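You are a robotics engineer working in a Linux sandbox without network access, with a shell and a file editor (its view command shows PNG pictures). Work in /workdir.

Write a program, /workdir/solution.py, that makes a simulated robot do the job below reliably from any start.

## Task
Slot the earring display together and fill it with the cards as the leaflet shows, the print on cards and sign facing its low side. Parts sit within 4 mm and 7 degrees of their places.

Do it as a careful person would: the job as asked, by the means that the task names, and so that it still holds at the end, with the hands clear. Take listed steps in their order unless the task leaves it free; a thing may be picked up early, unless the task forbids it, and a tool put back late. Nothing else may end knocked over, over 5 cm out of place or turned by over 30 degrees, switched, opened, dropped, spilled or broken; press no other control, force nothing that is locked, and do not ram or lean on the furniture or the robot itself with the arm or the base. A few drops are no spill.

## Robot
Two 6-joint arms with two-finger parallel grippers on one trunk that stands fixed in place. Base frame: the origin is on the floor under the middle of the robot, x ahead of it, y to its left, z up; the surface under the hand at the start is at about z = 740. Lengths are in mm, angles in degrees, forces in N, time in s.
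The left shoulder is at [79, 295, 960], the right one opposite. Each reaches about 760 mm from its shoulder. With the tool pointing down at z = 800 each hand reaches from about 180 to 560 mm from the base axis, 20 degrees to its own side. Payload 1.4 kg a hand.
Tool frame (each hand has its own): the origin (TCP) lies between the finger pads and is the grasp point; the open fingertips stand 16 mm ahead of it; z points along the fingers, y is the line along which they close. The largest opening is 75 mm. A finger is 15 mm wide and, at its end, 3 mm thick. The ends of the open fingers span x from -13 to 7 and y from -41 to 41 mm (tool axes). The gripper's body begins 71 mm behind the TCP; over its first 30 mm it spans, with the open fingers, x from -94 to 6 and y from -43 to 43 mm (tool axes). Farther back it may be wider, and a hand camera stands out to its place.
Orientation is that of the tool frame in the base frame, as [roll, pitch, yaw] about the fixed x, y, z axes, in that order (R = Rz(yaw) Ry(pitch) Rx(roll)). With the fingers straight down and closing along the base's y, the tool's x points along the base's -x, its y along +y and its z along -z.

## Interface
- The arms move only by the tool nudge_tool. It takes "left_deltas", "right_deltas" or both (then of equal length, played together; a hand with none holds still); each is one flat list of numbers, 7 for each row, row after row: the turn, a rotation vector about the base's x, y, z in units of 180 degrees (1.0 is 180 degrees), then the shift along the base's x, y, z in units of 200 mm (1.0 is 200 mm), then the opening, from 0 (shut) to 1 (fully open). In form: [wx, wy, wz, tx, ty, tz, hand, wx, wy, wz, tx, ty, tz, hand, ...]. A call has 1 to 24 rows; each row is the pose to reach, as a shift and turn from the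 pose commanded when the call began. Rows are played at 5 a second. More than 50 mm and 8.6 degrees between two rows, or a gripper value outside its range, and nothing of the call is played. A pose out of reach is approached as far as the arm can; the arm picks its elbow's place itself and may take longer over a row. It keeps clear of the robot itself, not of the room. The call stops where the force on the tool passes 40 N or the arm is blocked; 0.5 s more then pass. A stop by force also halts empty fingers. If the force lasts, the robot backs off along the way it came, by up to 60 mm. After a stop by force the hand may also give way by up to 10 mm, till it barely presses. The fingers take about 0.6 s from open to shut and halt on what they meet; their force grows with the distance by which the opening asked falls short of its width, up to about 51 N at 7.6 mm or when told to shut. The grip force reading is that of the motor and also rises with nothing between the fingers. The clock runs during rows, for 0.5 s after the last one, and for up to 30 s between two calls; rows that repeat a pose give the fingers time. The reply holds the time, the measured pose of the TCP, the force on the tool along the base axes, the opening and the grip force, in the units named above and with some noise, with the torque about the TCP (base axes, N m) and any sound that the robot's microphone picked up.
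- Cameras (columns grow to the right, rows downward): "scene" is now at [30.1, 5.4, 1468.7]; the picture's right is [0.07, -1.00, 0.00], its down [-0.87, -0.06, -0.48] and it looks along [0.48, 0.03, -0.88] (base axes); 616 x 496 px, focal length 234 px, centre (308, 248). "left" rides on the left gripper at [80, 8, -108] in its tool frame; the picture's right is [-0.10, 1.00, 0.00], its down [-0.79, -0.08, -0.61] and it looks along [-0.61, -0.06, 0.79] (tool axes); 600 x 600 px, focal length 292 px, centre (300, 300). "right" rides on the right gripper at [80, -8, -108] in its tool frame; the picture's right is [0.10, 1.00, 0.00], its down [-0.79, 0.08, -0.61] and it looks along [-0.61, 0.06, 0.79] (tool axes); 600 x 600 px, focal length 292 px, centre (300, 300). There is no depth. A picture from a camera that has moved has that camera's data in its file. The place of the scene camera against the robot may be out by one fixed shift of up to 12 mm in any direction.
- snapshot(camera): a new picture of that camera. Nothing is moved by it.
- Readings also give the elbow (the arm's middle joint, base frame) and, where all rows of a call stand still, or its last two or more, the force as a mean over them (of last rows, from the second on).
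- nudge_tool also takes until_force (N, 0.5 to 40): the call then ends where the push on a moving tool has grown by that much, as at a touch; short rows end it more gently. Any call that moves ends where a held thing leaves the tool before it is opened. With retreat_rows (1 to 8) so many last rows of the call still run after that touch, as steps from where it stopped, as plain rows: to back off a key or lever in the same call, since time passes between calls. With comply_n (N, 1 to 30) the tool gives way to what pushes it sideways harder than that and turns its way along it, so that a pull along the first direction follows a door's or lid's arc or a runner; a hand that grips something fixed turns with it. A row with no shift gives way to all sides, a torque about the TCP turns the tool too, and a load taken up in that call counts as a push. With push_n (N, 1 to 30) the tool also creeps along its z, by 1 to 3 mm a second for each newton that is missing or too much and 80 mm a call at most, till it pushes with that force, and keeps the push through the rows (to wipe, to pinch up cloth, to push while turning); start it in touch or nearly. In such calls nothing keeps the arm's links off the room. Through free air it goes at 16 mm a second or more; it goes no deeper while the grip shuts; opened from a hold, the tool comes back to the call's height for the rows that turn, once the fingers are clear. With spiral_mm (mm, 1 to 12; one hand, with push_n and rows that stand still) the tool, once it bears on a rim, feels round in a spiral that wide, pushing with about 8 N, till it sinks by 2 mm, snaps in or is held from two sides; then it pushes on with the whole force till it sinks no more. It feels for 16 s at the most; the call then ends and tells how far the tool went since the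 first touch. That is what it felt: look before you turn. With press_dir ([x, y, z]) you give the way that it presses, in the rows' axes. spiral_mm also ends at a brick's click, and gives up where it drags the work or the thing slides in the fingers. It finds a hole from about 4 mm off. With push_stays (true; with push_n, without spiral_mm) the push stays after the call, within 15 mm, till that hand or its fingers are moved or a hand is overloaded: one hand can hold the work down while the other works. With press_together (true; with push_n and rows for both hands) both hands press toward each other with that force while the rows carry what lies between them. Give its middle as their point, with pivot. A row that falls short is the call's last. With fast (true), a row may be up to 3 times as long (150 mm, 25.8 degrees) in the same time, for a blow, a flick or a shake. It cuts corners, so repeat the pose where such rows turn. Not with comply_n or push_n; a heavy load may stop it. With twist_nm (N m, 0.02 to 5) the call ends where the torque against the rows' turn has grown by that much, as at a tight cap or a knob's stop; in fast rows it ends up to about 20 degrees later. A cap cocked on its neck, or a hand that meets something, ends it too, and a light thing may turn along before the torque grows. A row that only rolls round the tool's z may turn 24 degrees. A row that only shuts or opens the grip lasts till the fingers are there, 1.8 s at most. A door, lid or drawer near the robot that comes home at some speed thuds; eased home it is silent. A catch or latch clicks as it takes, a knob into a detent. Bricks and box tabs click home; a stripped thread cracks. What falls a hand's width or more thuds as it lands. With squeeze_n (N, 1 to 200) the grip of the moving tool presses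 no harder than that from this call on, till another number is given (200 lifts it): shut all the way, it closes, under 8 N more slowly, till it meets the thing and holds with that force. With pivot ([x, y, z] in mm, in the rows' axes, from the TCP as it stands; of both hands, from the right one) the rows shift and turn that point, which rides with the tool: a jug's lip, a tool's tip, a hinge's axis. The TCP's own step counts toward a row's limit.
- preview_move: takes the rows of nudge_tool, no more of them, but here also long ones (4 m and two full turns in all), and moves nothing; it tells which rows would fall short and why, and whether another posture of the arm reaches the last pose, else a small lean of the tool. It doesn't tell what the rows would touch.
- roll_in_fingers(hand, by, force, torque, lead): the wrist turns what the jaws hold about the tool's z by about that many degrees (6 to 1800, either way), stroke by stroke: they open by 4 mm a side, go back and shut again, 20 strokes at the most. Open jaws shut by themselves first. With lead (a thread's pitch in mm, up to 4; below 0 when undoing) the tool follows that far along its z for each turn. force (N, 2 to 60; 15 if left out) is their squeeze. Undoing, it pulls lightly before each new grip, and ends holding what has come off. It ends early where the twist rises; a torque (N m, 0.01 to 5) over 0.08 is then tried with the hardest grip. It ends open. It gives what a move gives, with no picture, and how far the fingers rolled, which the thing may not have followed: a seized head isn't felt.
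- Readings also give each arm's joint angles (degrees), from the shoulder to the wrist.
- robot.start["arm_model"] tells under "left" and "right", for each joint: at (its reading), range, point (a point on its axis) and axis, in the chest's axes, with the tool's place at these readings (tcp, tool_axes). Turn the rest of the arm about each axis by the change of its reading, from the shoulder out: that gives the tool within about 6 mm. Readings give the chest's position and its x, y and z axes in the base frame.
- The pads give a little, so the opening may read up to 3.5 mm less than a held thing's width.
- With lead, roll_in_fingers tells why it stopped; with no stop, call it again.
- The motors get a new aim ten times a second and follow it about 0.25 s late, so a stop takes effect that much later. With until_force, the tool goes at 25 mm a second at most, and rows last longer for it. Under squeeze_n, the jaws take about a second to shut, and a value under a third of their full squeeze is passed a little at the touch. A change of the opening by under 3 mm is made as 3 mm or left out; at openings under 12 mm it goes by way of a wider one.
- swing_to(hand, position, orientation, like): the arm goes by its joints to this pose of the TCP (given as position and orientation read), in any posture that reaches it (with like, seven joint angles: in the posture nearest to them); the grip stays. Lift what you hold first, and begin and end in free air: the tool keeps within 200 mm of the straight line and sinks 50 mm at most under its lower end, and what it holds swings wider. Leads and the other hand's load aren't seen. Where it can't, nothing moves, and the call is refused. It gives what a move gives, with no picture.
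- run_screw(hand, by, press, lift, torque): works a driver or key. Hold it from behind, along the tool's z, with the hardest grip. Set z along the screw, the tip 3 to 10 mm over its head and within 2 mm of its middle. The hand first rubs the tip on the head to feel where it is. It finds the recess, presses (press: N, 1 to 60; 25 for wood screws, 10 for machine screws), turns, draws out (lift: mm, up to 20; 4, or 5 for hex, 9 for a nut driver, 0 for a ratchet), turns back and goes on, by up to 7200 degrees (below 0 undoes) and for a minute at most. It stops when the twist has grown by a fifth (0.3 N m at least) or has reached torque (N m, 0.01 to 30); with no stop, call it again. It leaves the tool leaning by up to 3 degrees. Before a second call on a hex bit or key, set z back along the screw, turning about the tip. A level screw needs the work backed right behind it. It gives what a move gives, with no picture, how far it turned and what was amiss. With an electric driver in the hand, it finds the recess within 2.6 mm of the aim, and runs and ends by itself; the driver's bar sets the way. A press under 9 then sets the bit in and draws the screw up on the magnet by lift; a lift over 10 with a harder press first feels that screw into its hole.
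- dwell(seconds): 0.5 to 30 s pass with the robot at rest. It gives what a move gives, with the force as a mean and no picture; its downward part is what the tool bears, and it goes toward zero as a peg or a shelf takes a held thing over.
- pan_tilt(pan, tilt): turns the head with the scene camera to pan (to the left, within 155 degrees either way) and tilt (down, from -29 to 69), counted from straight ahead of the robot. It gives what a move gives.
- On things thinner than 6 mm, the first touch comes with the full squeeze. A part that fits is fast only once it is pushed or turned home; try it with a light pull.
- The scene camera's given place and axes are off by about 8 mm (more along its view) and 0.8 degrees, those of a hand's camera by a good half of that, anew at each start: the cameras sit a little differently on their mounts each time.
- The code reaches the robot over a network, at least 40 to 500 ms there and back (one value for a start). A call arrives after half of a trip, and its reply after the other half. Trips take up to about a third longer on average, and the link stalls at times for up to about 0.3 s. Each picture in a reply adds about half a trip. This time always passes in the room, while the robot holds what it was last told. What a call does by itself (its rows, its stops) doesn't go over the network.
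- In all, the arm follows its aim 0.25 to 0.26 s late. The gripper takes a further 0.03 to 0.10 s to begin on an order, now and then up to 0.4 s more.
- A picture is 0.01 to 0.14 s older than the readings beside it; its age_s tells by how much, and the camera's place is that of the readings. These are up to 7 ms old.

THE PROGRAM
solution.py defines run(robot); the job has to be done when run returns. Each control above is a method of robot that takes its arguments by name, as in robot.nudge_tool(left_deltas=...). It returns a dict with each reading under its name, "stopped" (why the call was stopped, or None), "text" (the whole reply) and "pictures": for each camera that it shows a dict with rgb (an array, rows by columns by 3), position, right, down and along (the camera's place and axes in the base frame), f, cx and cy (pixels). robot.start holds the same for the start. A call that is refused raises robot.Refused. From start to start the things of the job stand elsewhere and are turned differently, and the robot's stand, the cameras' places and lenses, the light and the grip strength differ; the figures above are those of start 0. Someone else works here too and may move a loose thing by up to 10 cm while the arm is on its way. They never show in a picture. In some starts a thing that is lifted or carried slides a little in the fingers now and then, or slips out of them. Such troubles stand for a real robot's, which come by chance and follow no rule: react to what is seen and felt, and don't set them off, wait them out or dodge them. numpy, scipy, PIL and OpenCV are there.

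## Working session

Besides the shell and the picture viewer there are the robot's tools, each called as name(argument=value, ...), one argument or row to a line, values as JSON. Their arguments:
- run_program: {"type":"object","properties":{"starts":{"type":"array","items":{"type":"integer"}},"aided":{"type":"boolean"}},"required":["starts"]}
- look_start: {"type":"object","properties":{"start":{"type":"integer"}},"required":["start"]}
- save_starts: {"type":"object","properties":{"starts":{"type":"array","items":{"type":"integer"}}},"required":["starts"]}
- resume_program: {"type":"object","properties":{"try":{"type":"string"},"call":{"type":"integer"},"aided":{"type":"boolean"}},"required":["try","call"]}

Start 0 reads:
t: 0.0
left_position: [325.8, 225.4, 963.3]
left_orientation: [179.8, 0.5, 179.9]
left_force: [-0.4, -0.3, 0.6]
left_ft_torque: [0.01, 0.0, 0.01]
left_gripper_width: 75.1
left_grip_force: 0.1
left_joint angles: [13.7, 9.8, 0.0, 97.6, 72.1, 90.3, 13.6]
left_elbow: [123.0, 285.2, 1219.9]
right_position: [314.6, -114.6, 988.1]
right_orientation: [-179.9, 0.5, -179.7]
right_force: [-0.3, 0.5, 0.6]
right_ft_torque: [0.02, -0.03, -0.02]
right_gripper_width: 75.1
right_grip_force: 0.1
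right_joint angles: [32.0, 17.2, 0.0, 82.8, 79.6, 90.3, 31.8]
right_elbow: [143.1, -247.9, 1212.1]
chest position: [-0.2, -0.1, 960.0]
chest axes: [[1.0, 0.0004, 0.0], [-0.0004, 1.0, 0.0], [0.0, 0.0, 1.0]]
head pan, tilt: [4.0, 61.1]
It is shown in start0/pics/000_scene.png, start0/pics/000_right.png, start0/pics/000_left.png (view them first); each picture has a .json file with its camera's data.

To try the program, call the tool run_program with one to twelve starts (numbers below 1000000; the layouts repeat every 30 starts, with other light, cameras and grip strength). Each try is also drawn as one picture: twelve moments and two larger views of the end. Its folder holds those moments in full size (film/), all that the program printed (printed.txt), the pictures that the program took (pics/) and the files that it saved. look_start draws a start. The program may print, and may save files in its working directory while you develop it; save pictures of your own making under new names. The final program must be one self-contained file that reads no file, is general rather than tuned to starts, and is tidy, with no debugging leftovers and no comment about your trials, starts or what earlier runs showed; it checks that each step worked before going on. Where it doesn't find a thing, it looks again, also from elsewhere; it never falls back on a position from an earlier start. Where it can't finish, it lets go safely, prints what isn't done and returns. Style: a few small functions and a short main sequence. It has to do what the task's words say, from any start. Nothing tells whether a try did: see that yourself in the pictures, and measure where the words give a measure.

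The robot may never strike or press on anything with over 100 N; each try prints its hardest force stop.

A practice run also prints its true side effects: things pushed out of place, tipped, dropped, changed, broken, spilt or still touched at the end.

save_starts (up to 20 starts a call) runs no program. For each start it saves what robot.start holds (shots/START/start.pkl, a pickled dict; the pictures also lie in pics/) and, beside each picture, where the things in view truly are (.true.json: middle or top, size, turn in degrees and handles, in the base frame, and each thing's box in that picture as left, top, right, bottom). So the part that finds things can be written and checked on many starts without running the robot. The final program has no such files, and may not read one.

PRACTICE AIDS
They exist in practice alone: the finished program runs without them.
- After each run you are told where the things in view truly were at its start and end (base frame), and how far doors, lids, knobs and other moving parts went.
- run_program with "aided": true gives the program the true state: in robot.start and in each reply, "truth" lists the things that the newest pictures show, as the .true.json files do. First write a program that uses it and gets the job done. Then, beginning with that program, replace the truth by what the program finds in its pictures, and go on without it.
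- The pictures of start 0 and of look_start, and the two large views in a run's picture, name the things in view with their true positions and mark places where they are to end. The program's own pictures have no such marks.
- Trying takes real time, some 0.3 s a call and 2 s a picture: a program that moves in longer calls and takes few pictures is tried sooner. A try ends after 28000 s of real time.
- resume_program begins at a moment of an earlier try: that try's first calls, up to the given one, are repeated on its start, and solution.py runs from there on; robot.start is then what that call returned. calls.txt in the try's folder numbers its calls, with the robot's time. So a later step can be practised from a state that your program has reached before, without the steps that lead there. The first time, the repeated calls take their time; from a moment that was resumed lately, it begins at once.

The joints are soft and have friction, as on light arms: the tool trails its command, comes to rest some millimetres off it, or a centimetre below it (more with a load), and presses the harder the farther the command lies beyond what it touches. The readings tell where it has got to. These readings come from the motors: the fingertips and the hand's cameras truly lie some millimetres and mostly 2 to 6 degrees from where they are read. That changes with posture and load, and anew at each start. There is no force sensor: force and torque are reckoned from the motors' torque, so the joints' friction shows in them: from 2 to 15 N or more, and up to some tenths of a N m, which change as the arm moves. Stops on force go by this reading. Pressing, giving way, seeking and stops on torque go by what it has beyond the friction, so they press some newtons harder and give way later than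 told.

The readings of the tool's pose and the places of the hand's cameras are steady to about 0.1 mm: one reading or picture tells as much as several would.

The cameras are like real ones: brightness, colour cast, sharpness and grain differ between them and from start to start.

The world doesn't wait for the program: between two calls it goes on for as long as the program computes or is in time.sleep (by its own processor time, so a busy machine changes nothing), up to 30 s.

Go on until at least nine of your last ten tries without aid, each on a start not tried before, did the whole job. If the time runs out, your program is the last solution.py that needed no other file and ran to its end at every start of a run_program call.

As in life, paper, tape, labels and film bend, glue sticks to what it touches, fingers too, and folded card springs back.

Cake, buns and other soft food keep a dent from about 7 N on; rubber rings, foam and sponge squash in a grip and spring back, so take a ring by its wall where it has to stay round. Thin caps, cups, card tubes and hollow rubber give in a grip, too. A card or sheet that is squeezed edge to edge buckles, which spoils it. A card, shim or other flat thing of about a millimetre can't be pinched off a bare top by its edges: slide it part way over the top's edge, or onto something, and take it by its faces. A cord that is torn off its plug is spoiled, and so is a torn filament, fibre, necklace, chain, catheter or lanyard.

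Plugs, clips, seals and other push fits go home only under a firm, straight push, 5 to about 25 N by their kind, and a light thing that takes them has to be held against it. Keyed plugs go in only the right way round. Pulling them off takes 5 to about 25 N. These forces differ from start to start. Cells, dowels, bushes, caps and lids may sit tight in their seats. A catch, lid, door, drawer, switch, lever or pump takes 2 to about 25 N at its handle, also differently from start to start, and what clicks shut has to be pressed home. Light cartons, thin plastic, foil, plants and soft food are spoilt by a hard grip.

```bash
cd /workdir; ls -laR . | head -50; cat start0/pics/*.json; nproc; free -g; python3 -c "import cv2, scipy, numpy; print(cv2.__version__, scipy.__version__, numpy.__version__)"
```

```text
.:
total 16
drwxr-xr-x  4 agent agent 4096 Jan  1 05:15 .
drwxr-xr-x 22 root  root  4096 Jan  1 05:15 ..
drwxr-xr-x  2 agent agent 4096 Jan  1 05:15 pics
drwxr-xr-x  3 agent agent 4096 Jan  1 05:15 start0

./pics:
total 8
drwxr-xr-x 2 agent agent 4096 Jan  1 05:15 .
drwxr-xr-x 4 agent agent 4096 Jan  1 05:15 ..

./start0:
total 12
drwxr-xr-x 3 agent agent 4096 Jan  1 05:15 .
drwxr-xr-x 4 agent agent 4096 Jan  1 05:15 ..
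drwxr-xr-x 2 agent agent 4096 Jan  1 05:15 pics

./start0/pics:
total 1488
drwxr-xr-x 2 agent agent   4096 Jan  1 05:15 .
drwxr-xr-x 3 agent agent   4096 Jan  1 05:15 ..
-rw-r--r-- 1 agent agent    196 Jan  1  1970 000_left.json
-rw-r--r-- 1 agent agent 528575 Jan  1  1970 000_left.png
-rw-r--r-- 1 agent agent    198 Jan  1  1970 000_right.json
-rw-r--r-- 1 agent agent 550667 Jan  1  1970 000_right.png
-rw-r--r-- 1 agent agent    192 Jan  1  1970 000_scene.json
-rw-r--r-- 1 agent agent 416230 Jan  1  1970 000_scene.png
{"position": [245.3, 232.8, 1070.4], "right": [0.0999, 0.995, 0.0028], "down": [0.7831, -0.0803, 0.6167], "along": [0.6138, -0.0594, -0.7872], "f": 292.1, "cx": 300.0, "cy": 300.0, "age_s": 0.123}{"position": [234.2, -121.1, 1094.3], "right": [-0.1012, 0.9948, -0.0034], "down": [0.7831, 0.0817, 0.6166], "along": [0.6136, 0.0598, -0.7873], "f": 292.1, "cx": 300.0, "cy": 300.0, "age_s": 0.126}{"position": [30.1, 5.4, 1468.7], "right": [0.0701, -0.9975, 0.0], "down": [-0.873, -0.0613, -0.4839], "along": [0.4827, 0.0339, -0.8751], "f": 233.9, "cx": 308.0, "cy": 248.0, "age_s": 0.123}2
               total        used        free      shared  buff/cache   available
Mem:               3           0           3           0           0           3
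Swap:              0           0           0
4.12.0 1.16.1 2.3.5
```

View /workdir/start0/pics/000_scene.png

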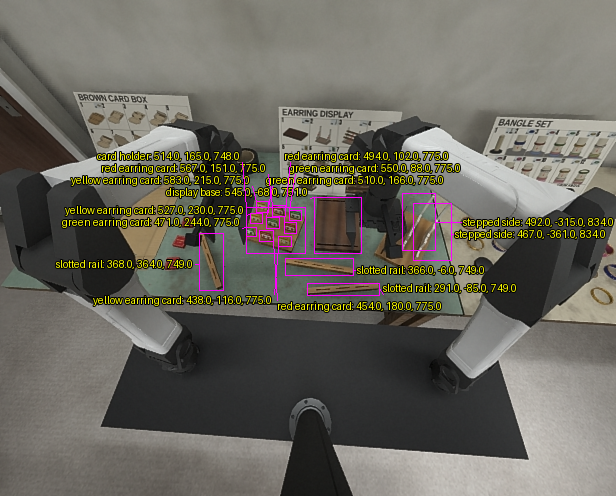

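View /workdir/start0/pics/000_right.png

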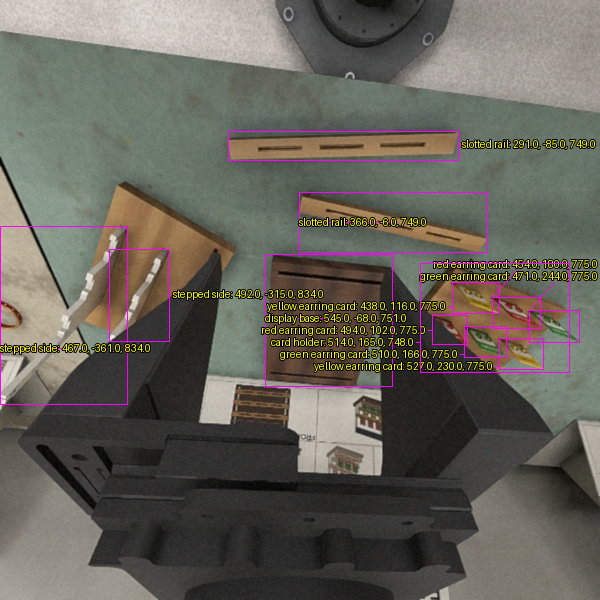

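View /workdir/start0/pics/000_left.png

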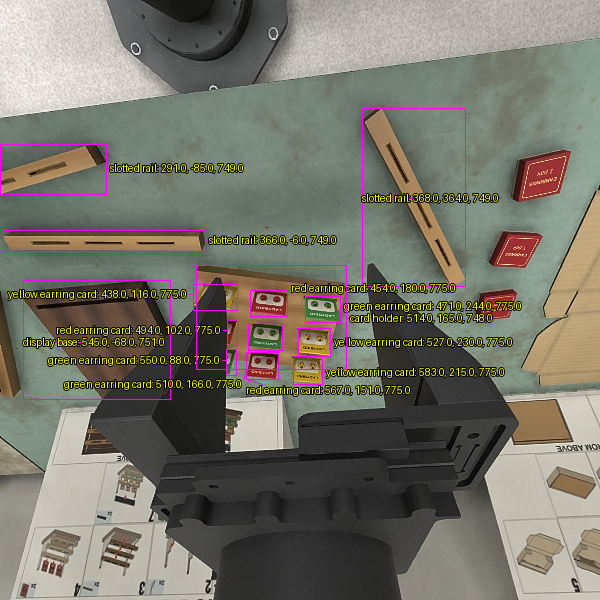

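save_starts(
  starts=[0,1,2,3,4,5,6,7,8,9,10,11,12,13,14,15,16,17,18,19],
)

```text
shots/0: start.pkl, pics/000_scene.true.json, pics/000_right.true.json, pics/000_left.true.json
shots/1: start.pkl, pics/000_scene.true.json, pics/000_right.true.json, pics/000_left.true.json
shots/2: start.pkl, pics/000_scene.true.json, pics/000_right.true.json, pics/000_left.true.json
shots/3: start.pkl, pics/000_scene.true.json, pics/000_right.true.json, pics/000_left.true.json
shots/4: start.pkl, pics/000_scene.true.json, pics/000_right.true.json, pics/000_left.true.json
shots/5: start.pkl, pics/000_scene.true.json, pics/000_right.true.json, pics/000_left.true.json
shots/6: start.pkl, pics/000_scene.true.json, pics/000_right.true.json, pics/000_left.true.json
shots/7: start.pkl, pics/000_scene.true.json, pics/000_right.true.json, pics/000_left.true.json
shots/8: start.pkl, pics/000_scene.true.json, pics/000_right.true.json, pics/000_left.true.json
shots/9: start.pkl, pics/000_scene.true.json, pics/000_right.true.json, pics/000_left.true.json
shots/10: start.pkl, pics/000_scene.true.json, pics/000_right.true.json, pics/000_left.true.json
shots/11: start.pkl, pics/000_scene.true.json, pics/000_right.true.json, pics/000_left.true.json
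shots/12: start.pkl, pics/000_scene.true.json, pics/000_right.true.json, pics/000_left.true.json
shots/13: start.pkl, pics/000_scene.true.json, pics/000_right.true.json, pics/000_left.true.json
shots/14: start.pkl, pics/000_scene.true.json, pics/000_right.true.json, pics/000_left.true.json
shots/15: start.pkl, pics/000_scene.true.json, pics/000_right.true.json, pics/000_left.true.json
shots/16: start.pkl, pics/000_scene.true.json, pics/000_right.true.json, pics/000_left.true.json
shots/17: start.pkl, pics/000_scene.true.json, pics/000_right.true.json, pics/000_left.true.json
shots/18: start.pkl, pics/000_scene.true.json, pics/000_right.true.json, pics/000_left.true.json
shots/19: start.pkl, pics/000_scene.true.json, pics/000_right.true.json, pics/000_left.true.json
```

look_start(
  start=1,
)

```text
t: 0.0
left_position: [347.1, 188.6, 963.5]
left_orientation: [179.7, 0.2, 179.8]
left_force: [-0.2, -0.4, -1.0]
left_ft_torque: [-0.02, 0.0, 0.0]
left_gripper_width: 75.0
left_grip_force: 0.0
left_joint angles: [18.8, 16.9, 0.0, 88.8, 74.2, 90.4, 18.6]
left_elbow: [151.8, 269.2, 1212.9]
right_position: [324.0, -83.2, 963.4]
right_orientation: [-179.9, 0.5, -179.9]
right_force: [0.0, -0.2, 0.0]
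right_ft_torque: [-0.01, 0.02, -0.01]
right_gripper_width: 75.0
right_grip_force: 0.1
right_joint angles: [35.3, 23.0, 0.0, 80.5, 76.2, 90.4, 35.2]
right_elbow: [161.0, -228.9, 1203.1]
chest position: [-0.0, 0.0, 959.8]
chest axes: [[1.0, 0.0, 0.0], [0.0, 1.0, 0.0], [0.0, 0.0, 1.0]]
head pan, tilt: [-0.7, 61.4]
pictures: runs/002_start1/pics/000_scene.png, runs/002_start1/pics/000_right.png, runs/002_start1/pics/000_left.png
```

```bash
cd /workdir; ls -R shots/0; cat shots/0/pics/000_scene.true.json; echo; python3 -c "
import pickle
d=pickle.load(open('shots/0/start.pkl','rb'))
for k,v in d.items():
    if k=='pictures':
        for c,p in v.items(): print(c,{a:(b.shape if a=='rgb' else b) for a,b in p.items()})
    else: print(k,':',v)
"
```

```text
shots/0:
pics
start.pkl

shots/0/pics:
000_left.json
000_left.png
000_left.true.json
000_right.json
000_right.png
000_right.true.json
000_scene.json
000_scene.png
000_scene.true.json
{"time_s": 0.0, "things": [{"name": "display base", "centre": [545.0, -68.0, 751.0], "size": [232.0, 160.0, 22.0], "yaw": 180.0, "tilt": 0, "foot_top_z": [740.0, 762.0], "box": [314, 197, 361, 253]}, {"name": "stepped side", "centre": [492.0, -315.0, 834.0], "size": [6.0, 140.0, 176.0], "yaw": -119.0, "tilt": 0, "foot_top_z": [746.0, 922.0], "box": [402, 193, 435, 250]}, {"name": "stepped side", "centre": [467.0, -361.0, 834.0], "size": [6.0, 140.0, 176.0], "yaw": -119.0, "tilt": 0, "foot_top_z": [746.0, 922.0], "box": [413, 203, 451, 260]}, {"name": "slotted rail", "centre": [368.0, 364.0, 749.0], "size": [228.0, 18.0, 18.0], "yaw": 31.0, "tilt": 0, "foot_top_z": [740.0, 758.0], "box": [199, 233, 223, 290]}, {"name": "slotted rail", "centre": [291.0, -85.0, 749.0], "size": [228.0, 18.0, 18.0], "yaw": -82.0, "tilt": 0, "foot_top_z": [740.0, 758.0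], "box": [307, 283, 379, 295]}, {"name": "slotted rail", "centre": [366.0, -6.0, 749.0], "size": [228.0, 18.0, 18.0], "yaw": -96.0, "tilt": 0, "foot_top_z": [740.0, 758.0], "box": [285, 258, 353, 275]}, {"name": "green earring card", "centre": [510.0, 166.0, 775.0], "size": [42.0, 6.0, 58.0], "yaw": -104.0, "tilt": 3, "foot_top_z": [746.0, 804.0], "box": [266, 217, 279, 228]}, {"name": "green earring card", "centre": [471.0, 244.0, 775.0], "size": [42.0, 6.0, 58.0], "yaw": -104.0, "tilt": 3, "foot_top_z": [746.0, 804.0], "box": [246, 227, 256, 236]}, {"name": "green earring card", "centre": [550.0, 88.0, 775.0], "size": [42.0, 6.0, 58.0], "yaw": -104.0, "tilt": 3, "foot_top_z": [746.0, 804.0], "box": [289, 210, 301, 220]}, {"name": "yellow earring card", "centre": [438.0, 116.0, 775.0], "size": [42.0, 6.0, 58.0], "yaw": -104.0, "tilt": 3, "foot_top_z": [746.0, 804.0], "box": [278, 236, 291, 246]}, {"name": "yellow earring card", "centre": [583.0, 215.0, 775.0], "size": [42.0, 6.0, 58.0], "yaw": -104.0, "tilt": 3, "foot_top_z": [746.0, 804.0], "box": [256, 201, 268, 212]}, {"name": "yellow earring card", "centre": [527.0, 230.0, 775.0], "size": [42.0, 6.0, 58.0], "yaw": -104.0, "tilt": 3, "foot_top_z": [746.0, 804.0], "box": [250, 213, 262, 223]}, {"name": "red earring card", "centre": [567.0, 151.0, 775.0], "size": [42.0, 6.0, 58.0], "yaw": -104.0, "tilt": 3, "foot_top_z": [746.0, 804.0], "box": [272, 205, 285, 216]}, {"name": "red earring card", "centre": [494.0, 102.0, 775.0], "size": [42.0, 6.0, 58.0], "yaw": -104.0, "tilt": 3, "foot_top_z": [746.0, 804.0], "box": [284, 222, 296, 233]}, {"name": "red earring card", "centre": [454.0, 180.0, 775.0], "size": [42.0, 6.0, 58.0], "yaw": -104.0, "tilt": 3, "foot_top_z": [746.0, 804.0], "box": [259, 230, 273, 241]}, {"name":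 "card holder", "centre": [514.0, 165.0, 748.0], "size": [194.0, 156.0, 16.0], "yaw": -104.0, "tilt": 0, "foot_top_z": [740.0, 756.0], "box": [246, 207, 305, 253]}]}
stopped : None
text : t: 0.0
left_position: [325.8, 225.4, 963.3]
left_orientation: [179.8, 0.5, 179.9]
left_force: [-0.4, -0.3, 0.6]
left_ft_torque: [0.01, 0.0, 0.01]
left_gripper_width: 75.1
left_grip_force: 0.1
left_joint angles: [13.7, 9.8, 0.0, 97.6, 72.1, 90.3, 13.6]
left_elbow: [123.0, 285.2, 1219.9]
right_position: [314.6, -114.6, 988.1]
right_orientation: [-179.9, 0.5, -179.7]
right_force: [-0.3, 0.5, 0.6]
right_ft_torque: [0.02, -0.03, -0.02]
right_gripper_width: 75.1
right_grip_force: 0.1
right_joint angles: [32.0, 17.2, 0.0, 82.8, 79.6, 90.3, 31.8]
right_elbow: [143.1, -247.9, 1212.1]
chest position: [-0.2, -0.1, 960.0]
chest axes: [[1.0, 0.0004, 0.0], [-0.0004, 1.0, 0.0], [0.0, 0.0, 1.0]]
head pan, tilt: [4.0, 61.1]
t : 0.0
left_position : [325.8, 225.4, 963.3]
left_orientation : [179.8, 0.5, 179.9]
left_force : [-0.4, -0.3, 0.6]
left_ft_torque : [0.01, 0.0, 0.01]
left_gripper_width : 75.1
left_grip_force : 0.1
left_joint angles : [13.7, 9.8, 0.0, 97.6, 72.1, 90.3, 13.6]
left_elbow : [123.0, 285.2, 1219.9]
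right_position : [314.6, -114.6, 988.1]
right_orientation : [-179.9, 0.5, -179.7]
right_force : [-0.3, 0.5, 0.6]
right_ft_torque : [0.02, -0.03, -0.02]
right_gripper_width : 75.1
right_grip_force : 0.1
right_joint angles : [32.0, 17.2, 0.0, 82.8, 79.6, 90.3, 31.8]
right_elbow : [143.1, -247.9, 1212.1]
chest position : [-0.2, -0.1, 960.0]
chest axes : [[1.0, 0.0004, 0.0], [-0.0004, 1.0, 0.0], [0.0, 0.0, 1.0]]
head pan, tilt : [4.0, 61.1]
scene {'position': array([  30.1,    5.4, 1468.7]), 'right': array([ 0.0701, -0.9975,  0.    ]), 'down': array([-0.873 , -0.0613, -0.4839]), 'along': array([ 0.4827,  0.0339, -0.8751]), 'f': 233.9, 'cx': 308.0, 'cy': 248.0, 'age_s': 0.123, 'rgb': (496, 616, 3)}
right {'position': array([ 234.2, -121.1, 1094.3]), 'right': array([-0.1012,  0.9948, -0.0034]), 'down': array([0.7831, 0.0817, 0.6166]), 'along': array([ 0.6136,  0.0598, -0.7873]), 'f': 292.1, 'cx': 300.0, 'cy': 300.0, 'age_s': 0.126, 'rgb': (600, 600, 3)}
left {'position': array([ 245.3,  232.8, 1070.4]), 'right': array([0.0999, 0.995 , 0.0028]), 'down': array([ 0.7831, -0.0803,  0.6167]), 'along': array([ 0.6138, -0.0594, -0.7872]), 'f': 292.1, 'cx': 300.0, 'cy': 300.0, 'age_s': 0.123, 'rgb': (600, 600, 3)}
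arm_model : {'left': {'at': [13.72, 9.84, 0.0, 97.6, 72.11, 90.33, 13.62], 'range': [[-148.0, 173.0], [-88.0, 118.0], [0.0, 0.0], [2.0, 175.0], [-88.0, 88.0], [2.0, 178.0], [-118.0, 118.0]], 'point': [[60.0, 300.0, -40.9], [79.4, 295.2, 0.0], [79.4, 295.2, 0.0], [123.3, 284.5, 260.1], [367.8, 224.8, 243.9], [406.7, 215.3, 170.2], [368.7, 224.8, 134.6]], 'axis': [[0.0, 0.0, -1.0], [0.2372, 0.9715, 0.0], [0.0, 0.0, 0.0], [0.2372, 0.9715, 0.0], [0.2372, 0.9715, 0.0], [0.9714, -0.2372, 0.0078], [-0.0089, -0.0037, 1.0]], 'slides': [False, False, False, False, False, False, False], 'tcp': [325.9, 225.4, 3.2], 'tool_axes': [[-1.0, 0.0018, -0.0089], [0.0018, 1.0, 0.0038], [0.0089, 0.0037, -1.0]]}, 'right': {'at': [32.03, 17.22, 0.0, 82.77, 79.63, 90.34, 31.76], 'range': [[-148.0, 173.0], [-88.0, 118.0], [0.0, 0.0], [2.0, 175.0], [-88.0, 88.0], [2.0, 178.0], [-118.0, 118.0]], 'point': [[60.0, -300.0, -40.9], [76.9, -289.4, 0.0], [76.9, -289.4, 0.0], [143.2, -247.9, 252.2], [356.6, -114.4, 268.8], [390.5, -93.2, 195.0], [357.3, -114.2, 159.5]], 'axis': [[0.0, 0.0, 1.0], [-0.5303, 0.8478, 0.0], [0.0, 0.0, 0.0], [-0.5303, 0.8478, 0.0], [-0.5303, 0.8478, 0.0], [-0.8478, -0.5303, -0.0066], [0.0088, -0.0015, -1.0]], 'slides': [False, False, False, False, False, False, False], 'tcp': [314.5, -114.7, 28.1], 'tool_axes': [[-1.0, -0.0047, -0.0088], [-0.0047, 1.0, -0.0015], [0.0088, -0.0015, -1.0]]}}
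```

View /workdir/runs/002_start1/pics/000_scene.png

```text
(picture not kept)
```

save_starts(
  starts=[20,21,22,23,24,25,26,27,28,29,30,31,60],
)

```text
shots/20: start.pkl, pics/000_scene.true.json, pics/000_right.true.json, pics/000_left.true.json
shots/21: start.pkl, pics/000_scene.true.json, pics/000_right.true.json, pics/000_left.true.json
shots/22: start.pkl, pics/000_scene.true.json, pics/000_right.true.json, pics/000_left.true.json
shots/23: start.pkl, pics/000_scene.true.json, pics/000_right.true.json, pics/000_left.true.json
shots/24: start.pkl, pics/000_scene.true.json, pics/000_right.true.json, pics/000_left.true.json
shots/25: start.pkl, pics/000_scene.true.json, pics/000_right.true.json, pics/000_left.true.json
shots/26: start.pkl, pics/000_scene.true.json, pics/000_right.true.json, pics/000_left.true.json
shots/27: start.pkl, pics/000_scene.true.json, pics/000_right.true.json, pics/000_left.true.json
shots/28: start.pkl, pics/000_scene.true.json, pics/000_right.true.json, pics/000_left.true.json
shots/29: start.pkl, pics/000_scene.true.json, pics/000_right.true.json, pics/000_left.true.json
shots/30: start.pkl, pics/000_scene.true.json, pics/000_right.true.json, pics/000_left.true.json
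shots/31: start.pkl, pics/000_scene.true.json, pics/000_right.true.json, pics/000_left.true.json
shots/60: start.pkl, pics/000_scene.true.json, pics/000_right.true.json, pics/000_left.true.json
```

```bash
cd /workdir; cat > tr.py <<'E'
import json,glob,sys
def truth(s):
    T={}
    for f in sorted(glob.glob(f'shots/{s}/pics/*.true.json')):
        for t in json.load(open(f))['things']:
            T[(t['name'],tuple(t['centre']))]=t
    return list(T.values())
if __name__=='__main__':
  for s in list(range(32))+[60]:
    T=truth(s)
    print(s,' | '.join(f"{t['name'].split()[-1] if 'sign' not in t['name'] else t['name']} {int(t['centre'][0])},{int(t['centre'][1])} y{int(t['yaw'])}" for t in T if 'earring' not in t['name']), sum('earring' in t['name'] for t in T))
  print({(t['name'],tuple(t['size']),t['centre'][2],t['tilt']) for s in range(30) for t in truth(s)})
E
sleep 3; python3 tr.py
```

```text
0 base 545,-68 y180 | side 492,-315 y-119 | side 467,-361 y-119 | rail 368,364 y31 | rail 291,-85 y-82 | rail 366,-6 y-96 | holder 514,165 y-104 9
1 base 543,-88 y-94 | side 436,-308 y-88 | side 438,-360 y-88 | rail 316,239 y-105 | rail 282,-67 y-100 | rail 380,-58 y112 | blue sign 434,-256 y-178 9
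2 base 553,49 y-107 | side 584,-238 y-93 | side 581,-290 y-93 | rail 620,407 y82 | rail 352,3 y-88 | rail 398,160 y-90 | blue sign 586,-186 y177 9
3 base 488,23 y149 | side 354,-226 y-99 | side 346,-277 y-99 | rail 249,292 y-84 | rail 250,38 y-79 | rail 317,236 y-89 | blue sign 362,-175 y171 9
4 base 462,-201 y2 | side 451,-406 y-104 | side 439,-456 y-104 | rail 218,110 y-87 | rail 244,-239 y97 | rail 341,43 y-95 | blue sign 464,-355 y166 9
5 base 461,-118 y100 | side 390,-341 y-90 | side 390,-393 y-90 | rail 241,178 y86 | rail 301,-109 y-88 | rail 295,272 y94 | blue sign 391,-289 y180 9
6 base 565,-168 y-115 | side 477,-440 y-83 | side 484,-491 y-83 | rail 333,77 y91 | rail 338,-200 y-84 | rail 393,-21 y-89 | blue sign 471,-388 y-173 9
7 base 465,-55 y-67 | side 391,-315 y-85 | side 395,-367 y-85 | rail 348,231 y91 | rail 301,-72 y-80 | rail 690,229 y72 | blue sign 386,-263 y-175 9
8 base 504,-42 y95 | side 480,-314 y-89 | side 481,-366 y-89 | rail 243,145 y-104 | rail 223,-166 y-92 | rail 325,-112 y-70 | blue sign 479,-262 y-179 9
9 base 484,-21 y9 | side 447,-218 y-94 | side 443,-270 y-94 | rail 245,274 y-96 | rail 282,-131 y99 | rail 323,190 y-91 | blue sign 450,-166 y176 9
10 base 473,-74 y163 | side 409,-331 y-95 | side 404,-383 y-95 | rail 246,110 y-97 | rail 237,-176 y-94 | rail 302,99 y-94 | blue sign 413,-279 y175 9
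11 base 470,-16 y7 | side 410,-255 y-107 | side 395,-305 y-107 | rail 223,224 y-94 | rail 220,-34 y-94 | rail 275,132 y93 | blue sign 426,-206 y163 9
12 base 594,80 y169 | side 603,-145 y-84 | side 609,-196 y-84 | rail 336,295 y-93 | rail 406,-186 y88 | rail 390,141 y-85 | blue sign 597,-93 y-174 9
13 base 397,-9 y-22 | side 403,-247 y-81 | side 412,-298 y-81 | rail 396,425 y-174 | rail 171,-57 y-89 | rail 232,271 y94 | blue sign 395,-195 y-171 9
14 base 384,-53 y-89 | side 410,-308 y-112 | side 391,-357 y-112 | rail 274,214 y110 | rail 219,-28 y-94 | rail 578,-15 y111 | blue sign 429,-260 y158 9
15 base 536,-134 y-163 | side 519,-364 y-83 | side 525,-416 y-83 | rail 284,145 y-85 | rail 293,-180 y-91 | rail 368,42 y-91 | blue sign 513,-313 y-173 9
16 base 510,-66 y-83 | side 554,-296 y-89 | side 555,-348 y-89 | rail 301,203 y-85 | rail 274,-43 y-83 | rail 348,72 y-89 | blue sign 553,-244 y-179 9
17 base 516,-67 y35 | side 548,-300 y-92 | side 546,-352 y-92 | rail 289,227 y-87 | rail 290,-247 y-100 | rail 344,47 y-89 | blue sign 550,-248 y178 9
18 base 505,-95 y76 | side 424,-374 y-89 | side 425,-426 y-89 | rail 303,130 y-91 | rail 311,-138 y-97 | rail 363,119 y95 | blue sign 423,-322 y-179 9
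19 base 527,-130 y-147 | side 474,-379 y-91 | side 473,-431 y-91 | rail 315,166 y97 | rail 341,-155 y-85 | rail 400,219 y90 | blue sign 475,-327 y179 9
20 base 511,-51 y-86 | side 439,-312 y-96 | side 434,-363 y-96 | rail 287,202 y86 | rail 285,-42 y-83 | rail 348,-27 y-90 | blue sign 444,-260 y174 9
21 base 455,-122 y-8 | side 486,-381 y-84 | side 491,-433 y-84 | rail 223,114 y102 | rail 233,-169 y-94 | rail 287,21 y-87 | blue sign 481,-329 y-174 9
22 base 407,-73 y82 | side 363,-312 y-86 | side 367,-364 y-86 | rail 267,301 y67 | rail 183,-130 y101 | rail 262,53 y-84 | blue sign 359,-260 y-176 9
23 base 403,-82 y-177 | side 433,-387 y-91 | side 432,-439 y-91 | rail 198,161 y-91 | rail 185,-142 y80 | rail 246,221 y91 | blue sign 434,-335 y179 9
24 base 469,56 y-89 | side 459,-227 y-79 | side 468,-278 y-79 | rail 292,311 y-90 | rail 588,19 y91 | rail 348,151 y-92 | blue sign 449,-176 y-169 9
25 base 477,-23 y-39 | side 452,-281 y-96 | side 447,-332 y-96 | rail 258,240 y-90 | rail 243,-28 y100 | rail 308,101 y-90 | blue sign 457,-229 y174 9
26 base 523,-181 y-1 | side 435,-387 y-99 | side 427,-438 y-99 | rail 271,106 y-79 | rail 329,-166 y-116 | rail 339,102 y87 | blue sign 443,-336 y171 9
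27 base 455,-83 y3 | side 479,-269 y-88 | side 481,-321 y-88 | rail 571,177 y97 | rail 222,-120 y-95 | rail 274,7 y-88 | blue sign 477,-217 y-178 9
28 base 475,14 y-96 | side 489,-213 y-89 | side 490,-265 y-89 | rail 342,126 y-90 | rail 289,26 y-91 | rail 285,338 y85 | blue sign 488,-161 y-179 9
29 base 482,22 y-3 | side 402,-210 y-76 | side 415,-260 y-76 | rail 565,426 y-2 | rail 234,118 y-84 | rail 329,41 y-94 | blue sign 389,-159 y-166 9
30 base 545,-68 y180 | side 492,-315 y-119 | side 467,-361 y-119 | rail 368,364 y31 | rail 291,-85 y-82 | rail 366,-6 y-96 | blue sign 517,-270 y151 9
31 base 543,-88 y-94 | side 436,-307 y-88 | side 438,-359 y-88 | rail 316,239 y-105 | rail 282,-67 y-100 | rail 380,-58 y112 | blue sign 434,-256 y-178 9
60 base 545,-68 y180 | side 492,-315 y-119 | side 467,-361 y-119 | rail 368,364 y31 | rail 291,-85 y-82 | rail 366,-6 y-96 | blue sign 517,-270 y151 9
{('yellow earring card', (42.0, 6.0, 58.0), 775.0, 3), ('slotted rail', (228.0, 18.0, 18.0), 749.0, 0), ('red earring card', (42.0, 6.0, 58.0), 775.0, 3), ('stepped side', (6.0, 140.0, 176.0), 834.0, 0), ('blue sign', (216.0, 3.0, 44.0), 768.0, 0), ('green earring card', (42.0, 6.0, 58.0), 775.0, 3), ('card holder', (194.0, 156.0, 16.0), 748.0, 0), ('display base', (232.0, 160.0, 22.0), 751.0, 0)}
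```

```bash
cd /workdir; mkdir -p v; cat > mont.py <<'E'
import sys,cv2,numpy as np
def mont(files,cols,scale=1,crop=None):
    ims=[]
    for f in files:
        im=cv2.imread(f) if isinstance(f,str) else f
        if crop: im=im[crop[1]:crop[3],crop[0]:crop[2]]
        im=cv2.resize(im,None,fx=scale,fy=scale,interpolation=cv2.INTER_CUBIC if scale>1 else cv2.INTER_AREA)
        ims.append(im)
    h=max(i.shape[0] for i in ims);w=max(i.shape[1] for i in ims)
    rows=(len(ims)+cols-1)//cols
    o=np.zeros((rows*h,cols*w,3),np.uint8)
    for k,i in enumerate(ims):
        o[(k//cols)*h:(k//cols)*h+i.shape[0],(k%cols)*w:(k%cols)*w+i.shape[1]]=i
    return o
if __name__=='__main__':
    out=sys.argv[1];cols=int(sys.argv[2]);sc=float(sys.argv[3])
    crop=None if sys.argv[4]=='-' else [int(x) for x in sys.argv[4].split(',')]
    cv2.imwrite(out,mont(sys.argv[5:],cols,sc,crop))
E
python3 mont.py v/a.png 3 1 - shots/{0,1,2,3,4,5}/pics/000_scene.png; python3 -c "
import pickle
for s in range(30):
    d=pickle.load(open(f'shots/{s}/start.pkl','rb'))
    print(s,d['left_position'],d['right_position'],d['head pan, tilt'],[ (round(p['f']),p['rgb'].shape) for p in d['pictures'].values()], d['pictures']['scene']['position'], d['chest position'])
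"
```

```text
0 [325.8, 225.4, 963.3] [314.6, -114.6, 988.1] [4.0, 61.1] [(234, (496, 616, 3)), (292, (600, 600, 3)), (292, (600, 600, 3))] [  30.1    5.4 1468.7] [-0.2, -0.1, 960.0]
1 [347.1, 188.6, 963.5] [324.0, -83.2, 963.4] [-0.7, 61.4] [(302, (496, 616, 3)), (292, (600, 600, 3)), (292, (600, 600, 3))] [ 2.9800e+01 -9.0000e-01  1.4683e+03] [-0.0, 0.0, 959.8]
2 [278.6, 276.4, 961.8] [271.8, -32.3, 962.7] [4.2, 58.4] [(305, (496, 616, 3)), (292, (600, 600, 3)), (292, (600, 600, 3))] [  34.     5.8 1472.2] [-0.0, -0.1, 960.1]
3 [337.5, 330.6, 962.6] [272.1, -1.4, 963.6] [5.6, 62.0] [(277, (496, 616, 3)), (292, (600, 600, 3)), (292, (600, 600, 3))] [  28.4    7.3 1467.3] [0.2, -0.0, 959.9]
4 [309.4, 124.1, 963.4] [282.4, -177.5, 1022.1] [-19.4, 62.1] [(231, (496, 616, 3)), (292, (600, 600, 3)), (292, (600, 600, 3))] [  24.5  -24.8 1467.3] [-0.0, 0.2, 960.1]
5 [262.1, 461.7, 983.5] [309.2, -123.7, 964.1] [-2.1, 63.5] [(282, (496, 616, 3)), (292, (600, 600, 3)), (292, (600, 600, 3))] [  26.6   -2.6 1465.5] [-0.0, 0.1, 959.9]
6 [272.9, 445.7, 963.2] [303.5, -139.2, 963.4] [-22.4, 52.4] [(255, (496, 616, 3)), (292, (600, 600, 3)), (292, (600, 600, 3))] [  35.8  -33.7 1481.2] [0.3, -0.1, 960.0]
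7 [234.2, 494.6, 961.3] [255.9, -91.4, 1009.3] [-2.3, 55.7] [(283, (496, 616, 3)), (292, (600, 600, 3)), (292, (600, 600, 3))] [  37.9   -3.3 1476.2] [-0.1, 0.1, 960.1]
8 [319.8, 230.1, 963.2] [323.3, -80.6, 963.5] [-0.8, 61.8] [(236, (496, 616, 3)), (292, (600, 600, 3)), (292, (600, 600, 3))] [ 2.9100e+01 -1.1000e+00  1.4676e+03] [0.0, -0.1, 960.0]
9 [299.6, 258.6, 1002.7] [268.7, -39.3, 997.9] [1.7, 61.8] [(241, (496, 616, 3)), (292, (600, 600, 3)), (292, (600, 600, 3))] [  29.2    2.2 1467.7] [-0.1, 0.1, 959.9]
10 [250.8, 472.4, 1015.3] [307.3, -130.5, 991.4] [-7.3, 63.4] [(294, (496, 616, 3)), (292, (600, 600, 3)), (292, (600, 600, 3))] [  26.2   -9.2 1465.7] [0.0, -0.1, 960.0]
11 [368.5, 284.5, 963.6] [260.9, -82.2, 997.6] [-0.8, 62.4] [(285, (496, 616, 3)), (292, (600, 600, 3)), (292, (600, 600, 3))] [ 2.830e+01 -1.100e+00  1.467e+03] [-0.1, 0.0, 959.9]
12 [318.8, 337.7, 963.5] [273.5, -0.7, 964.5] [5.0, 57.7] [(293, (496, 616, 3)), (292, (600, 600, 3)), (292, (600, 600, 3))] [  34.9    7.1 1473.2] [-0.2, 0.1, 960.0]
13 [321.1, 330.3, 962.9] [269.0, -42.0, 964.5] [8.1, 66.1] [(276, (496, 616, 3)), (292, (600, 600, 3)), (292, (600, 600, 3))] [  21.6    9.7 1462.3] [0.0, -0.0, 960.1]
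14 [336.4, 208.6, 962.1] [321.8, -91.1, 962.5] [-9.1, 62.8] [(288, (496, 616, 3)), (292, (600, 600, 3)), (292, (600, 600, 3))] [  26.8  -11.6 1466.4] [-0.0, -0.0, 959.9]
15 [269.4, 458.1, 995.3] [250.8, -104.2, 1023.6] [-20.3, 55.6] [(248, (496, 616, 3)), (292, (600, 600, 3)), (292, (600, 600, 3))] [  32.9  -29.2 1476.3] [-0.1, 0.1, 959.9]
16 [327.4, 222.9, 963.5] [308.9, -121.0, 988.1] [-3.9, 61.5] [(297, (496, 616, 3)), (292, (600, 600, 3)), (292, (600, 600, 3))] [  29.5   -5.3 1468.1] [-0.2, 0.0, 959.9]
17 [362.4, 233.6, 963.2] [265.0, -60.7, 963.7] [-0.1, 60.4] [(242, (496, 616, 3)), (292, (600, 600, 3)), (292, (600, 600, 3))] [ 3.1200e+01 -1.0000e-01  1.4695e+03] [0.0, -0.1, 960.1]
18 [258.8, 471.2, 1027.4] [302.4, -141.5, 963.5] [-5.3, 59.2] [(249, (496, 616, 3)), (292, (600, 600, 3)), (292, (600, 600, 3))] [  32.7   -7.3 1471.2] [-0.2, -0.2, 960.0]
19 [261.3, 465.7, 962.0] [298.7, -146.8, 1004.2] [-12.0, 65.6] [(272, (496, 616, 3)), (292, (600, 600, 3)), (292, (600, 600, 3))] [  21.7  -14.3 1462.9] [0.1, 0.0, 959.8]
20 [237.5, 490.6, 961.7] [323.8, -82.3, 962.6] [-9.4, 62.8] [(253, (496, 616, 3)), (292, (600, 600, 3)), (292, (600, 600, 3))] [  26.7  -12.  1466.4] [-0.1, -0.1, 960.0]
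21 [262.2, 464.9, 962.1] [310.4, -121.5, 995.7] [-6.6, 60.5] [(244, (496, 616, 3)), (292, (600, 600, 3)), (292, (600, 600, 3))] [  30.6   -8.8 1469.4] [0.1, -0.1, 960.1]
22 [337.3, 206.2, 963.3] [270.8, -43.1, 994.2] [-4.4, 64.0] [(276, (496, 616, 3)), (292, (600, 600, 3)), (292, (600, 600, 3))] [  25.7   -5.5 1465. ] [0.1, -0.1, 960.2]
23 [336.7, 204.2, 963.3] [309.7, -121.6, 963.9] [-6.9, 57.4] [(241, (496, 616, 3)), (292, (600, 600, 3)), (292, (600, 600, 3))] [  35.    -9.8 1473.7] [-0.1, -0.1, 960.1]
24 [281.6, 278.3, 1008.9] [271.8, -32.4, 963.3] [3.1, 59.6] [(267, (496, 616, 3)), (292, (600, 600, 3)), (292, (600, 600, 3))] [  32.4    4.3 1470.7] [-0.0, -0.0, 960.1]
25 [222.4, 507.2, 962.5] [270.1, -33.5, 964.4] [1.0, 63.0] [(242, (496, 616, 3)), (292, (600, 600, 3)), (292, (600, 600, 3))] [2.7300e+01 1.3000e+00 1.4661e+03] [0.0, 0.1, 960.0]
26 [269.2, 458.3, 961.2] [298.3, -147.6, 1015.5] [-3.8, 54.7] [(251, (496, 616, 3)), (292, (600, 600, 3)), (292, (600, 600, 3))] [  39.2   -5.7 1477.7] [-0.1, 0.0, 960.0]
27 [325.2, 223.2, 989.2] [319.7, -90.4, 963.6] [-6.5, 60.8] [(318, (496, 616, 3)), (292, (600, 600, 3)), (292, (600, 600, 3))] [  30.1   -8.7 1468.9] [-0.1, -0.1, 960.0]
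28 [356.2, 304.7, 961.9] [271.1, -22.2, 963.2] [10.2, 59.9] [(288, (496, 616, 3)), (292, (600, 600, 3)), (292, (600, 600, 3))] [  30.8   13.9 1470.3] [-0.2, -0.2, 960.1]
29 [310.0, 244.7, 1016.0] [268.6, -41.9, 964.3] [0.6, 63.2] [(260, (496, 616, 3)), (292, (600, 600, 3)), (292, (600, 600, 3))] [2.710e+01 7.000e-01 1.466e+03] [-0.0, 0.0, 960.0]
```

View /workdir/v/a.png

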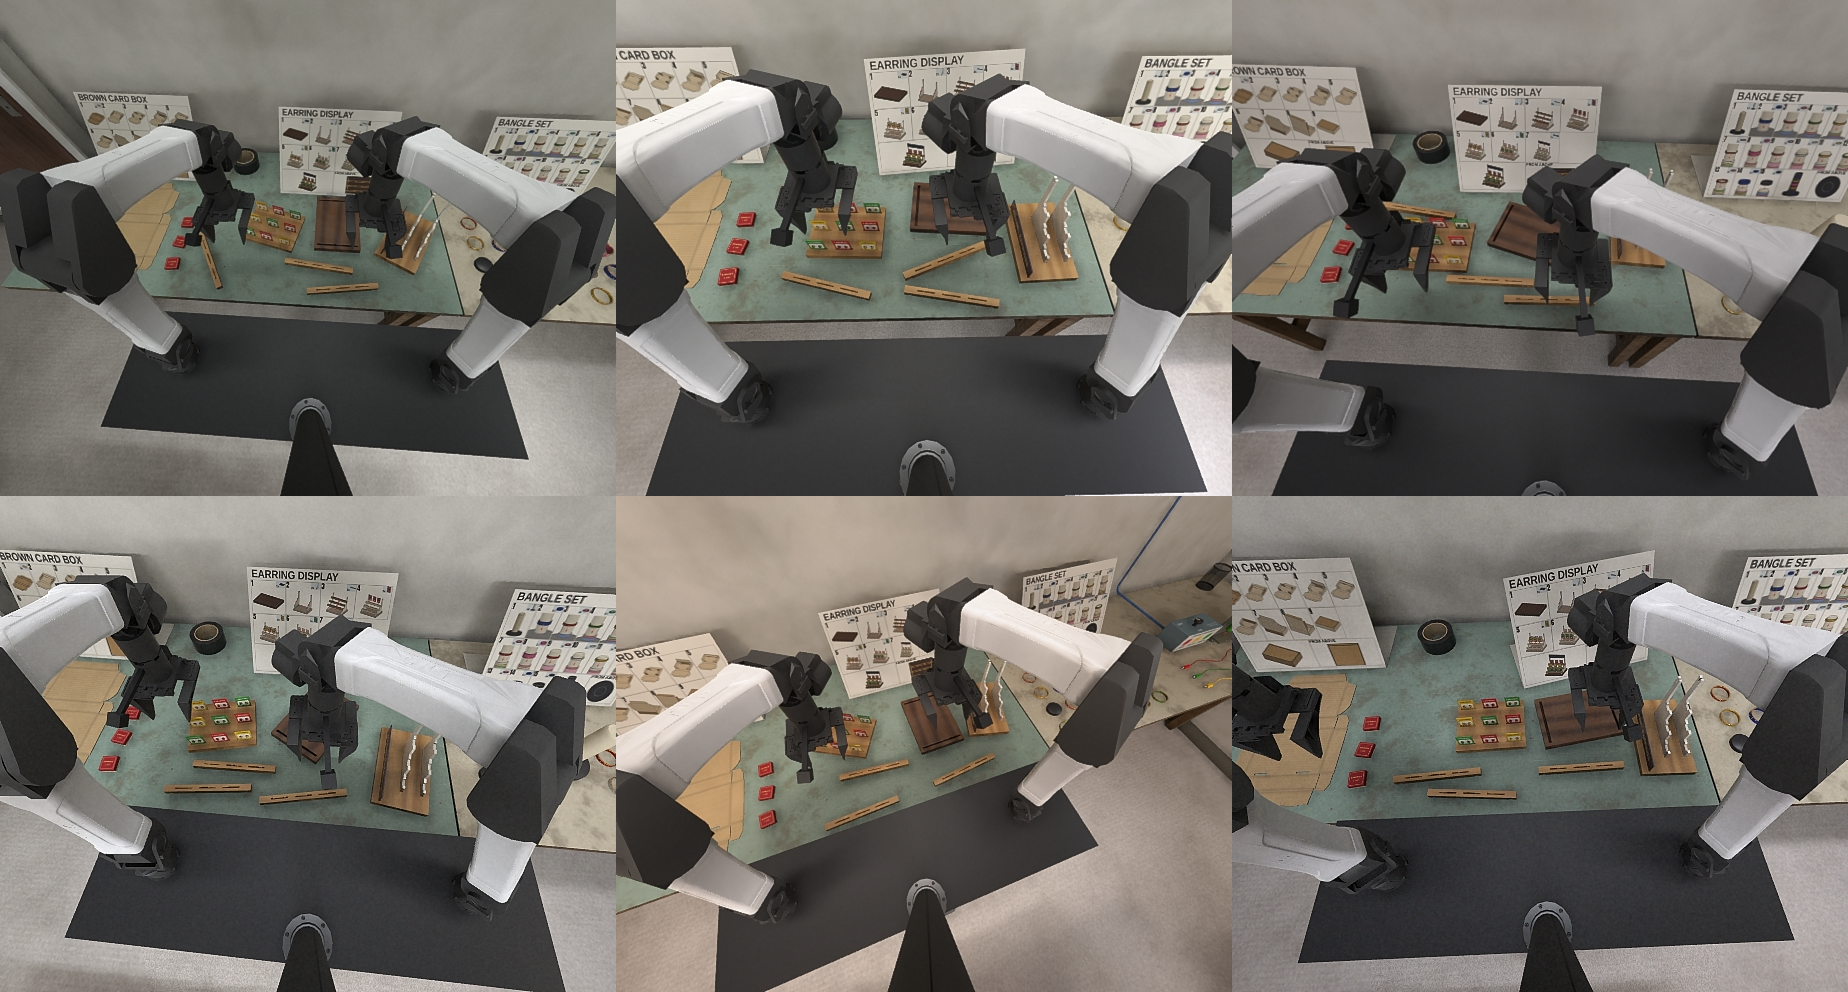

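```bash
cd /workdir; cat > lib0.py <<'E'
import numpy as np, pickle, time
from scipy.spatial.transform import Rotation as Rot
def rpy(o): return Rot.from_euler('xyz',o,degrees=True).as_matrix()
def Rz(a): return Rot.from_euler('z',a,degrees=True).as_matrix()
def Ry(a): return Rot.from_euler('y',a,degrees=True).as_matrix()
def Rx(a): return Rot.from_euler('x',a,degrees=True).as_matrix()
DOWN=np.diag([-1.,1,-1])
class Arm:
    def __init__(s,robot,name):
        s.r=robot;s.n=name;s.last=robot.start
        s.p=np.array(robot.start[name+'_position']);s.R=rpy(robot.start[name+'_orientation']);s.g=1.0
    def go(s,p=None,R=None,g=None,step=45,hold=1,**kw):
        p=s.p if p is None else np.array(p,float);R=s.R if R is None else R;g=s.g if g is None else g
        while True:
            d=p-s.p;w=Rot.from_matrix(R@s.R.T).as_rotvec(degrees=True)
            n=max(1,int(np.ceil(max(np.linalg.norm(d)/step,np.linalg.norm(w)/8))))
            m=min(n,24-hold);rows=[]
            for k in list(range(1,m+1))+[m]*hold:
                rows+=list(w*k/n/180)+list(d*k/n/200)+[g]
            t=time.time()
            r=s.r.nudge_tool(**{s.n+'_deltas':[float(x) for x in rows]},**kw)
            s.p=s.p+d*m/n;s.R=Rot.from_rotvec(w*m/n,degrees=True).as_matrix()@s.R;s.g=g;s.last=r
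            print('go',s.n,'t',r['t'],'cmd',s.p.round(1),'got',r[s.n+'_position'],'dR',Rot.from_matrix(rpy(r[s.n+'_orientation'])@s.R.T).as_rotvec(degrees=True).round(1),'F',r[s.n+'_force'],'q',r[s.n+'_joint angles'],r['stopped'],list(r['pictures']),round(time.time()-t,1))
            if m==n or r['stopped']: return r
E
cat lib0.py > solution.py; cat >> solution.py <<'E'
def run(robot):
    R=Arm(robot,'right');L=Arm(robot,'left')
    print(robot.start.get('truth'))
    r=L.go([300,450,980])
    print(r['text'])
    r=R.go([450,-120,980],Rz(20)@Ry(-30)@DOWN)
    robot.snapshot(camera='right')
    r=R.go([560,-70,980],Rz(10)@Ry(-50)@DOWN)
    robot.snapshot(camera='right')
    r=R.go([640,-70,960],Rz(10)@Ry(-50)@DOWN)
    robot.snapshot(camera='right')
    r=R.go([660,-70,900],Rz(10)@Ry(-50)@DOWN)
    r=robot.snapshot(camera='right')
    print(r['text'])
    robot.snapshot(camera='scene')
E
```

```text
(no output)
```

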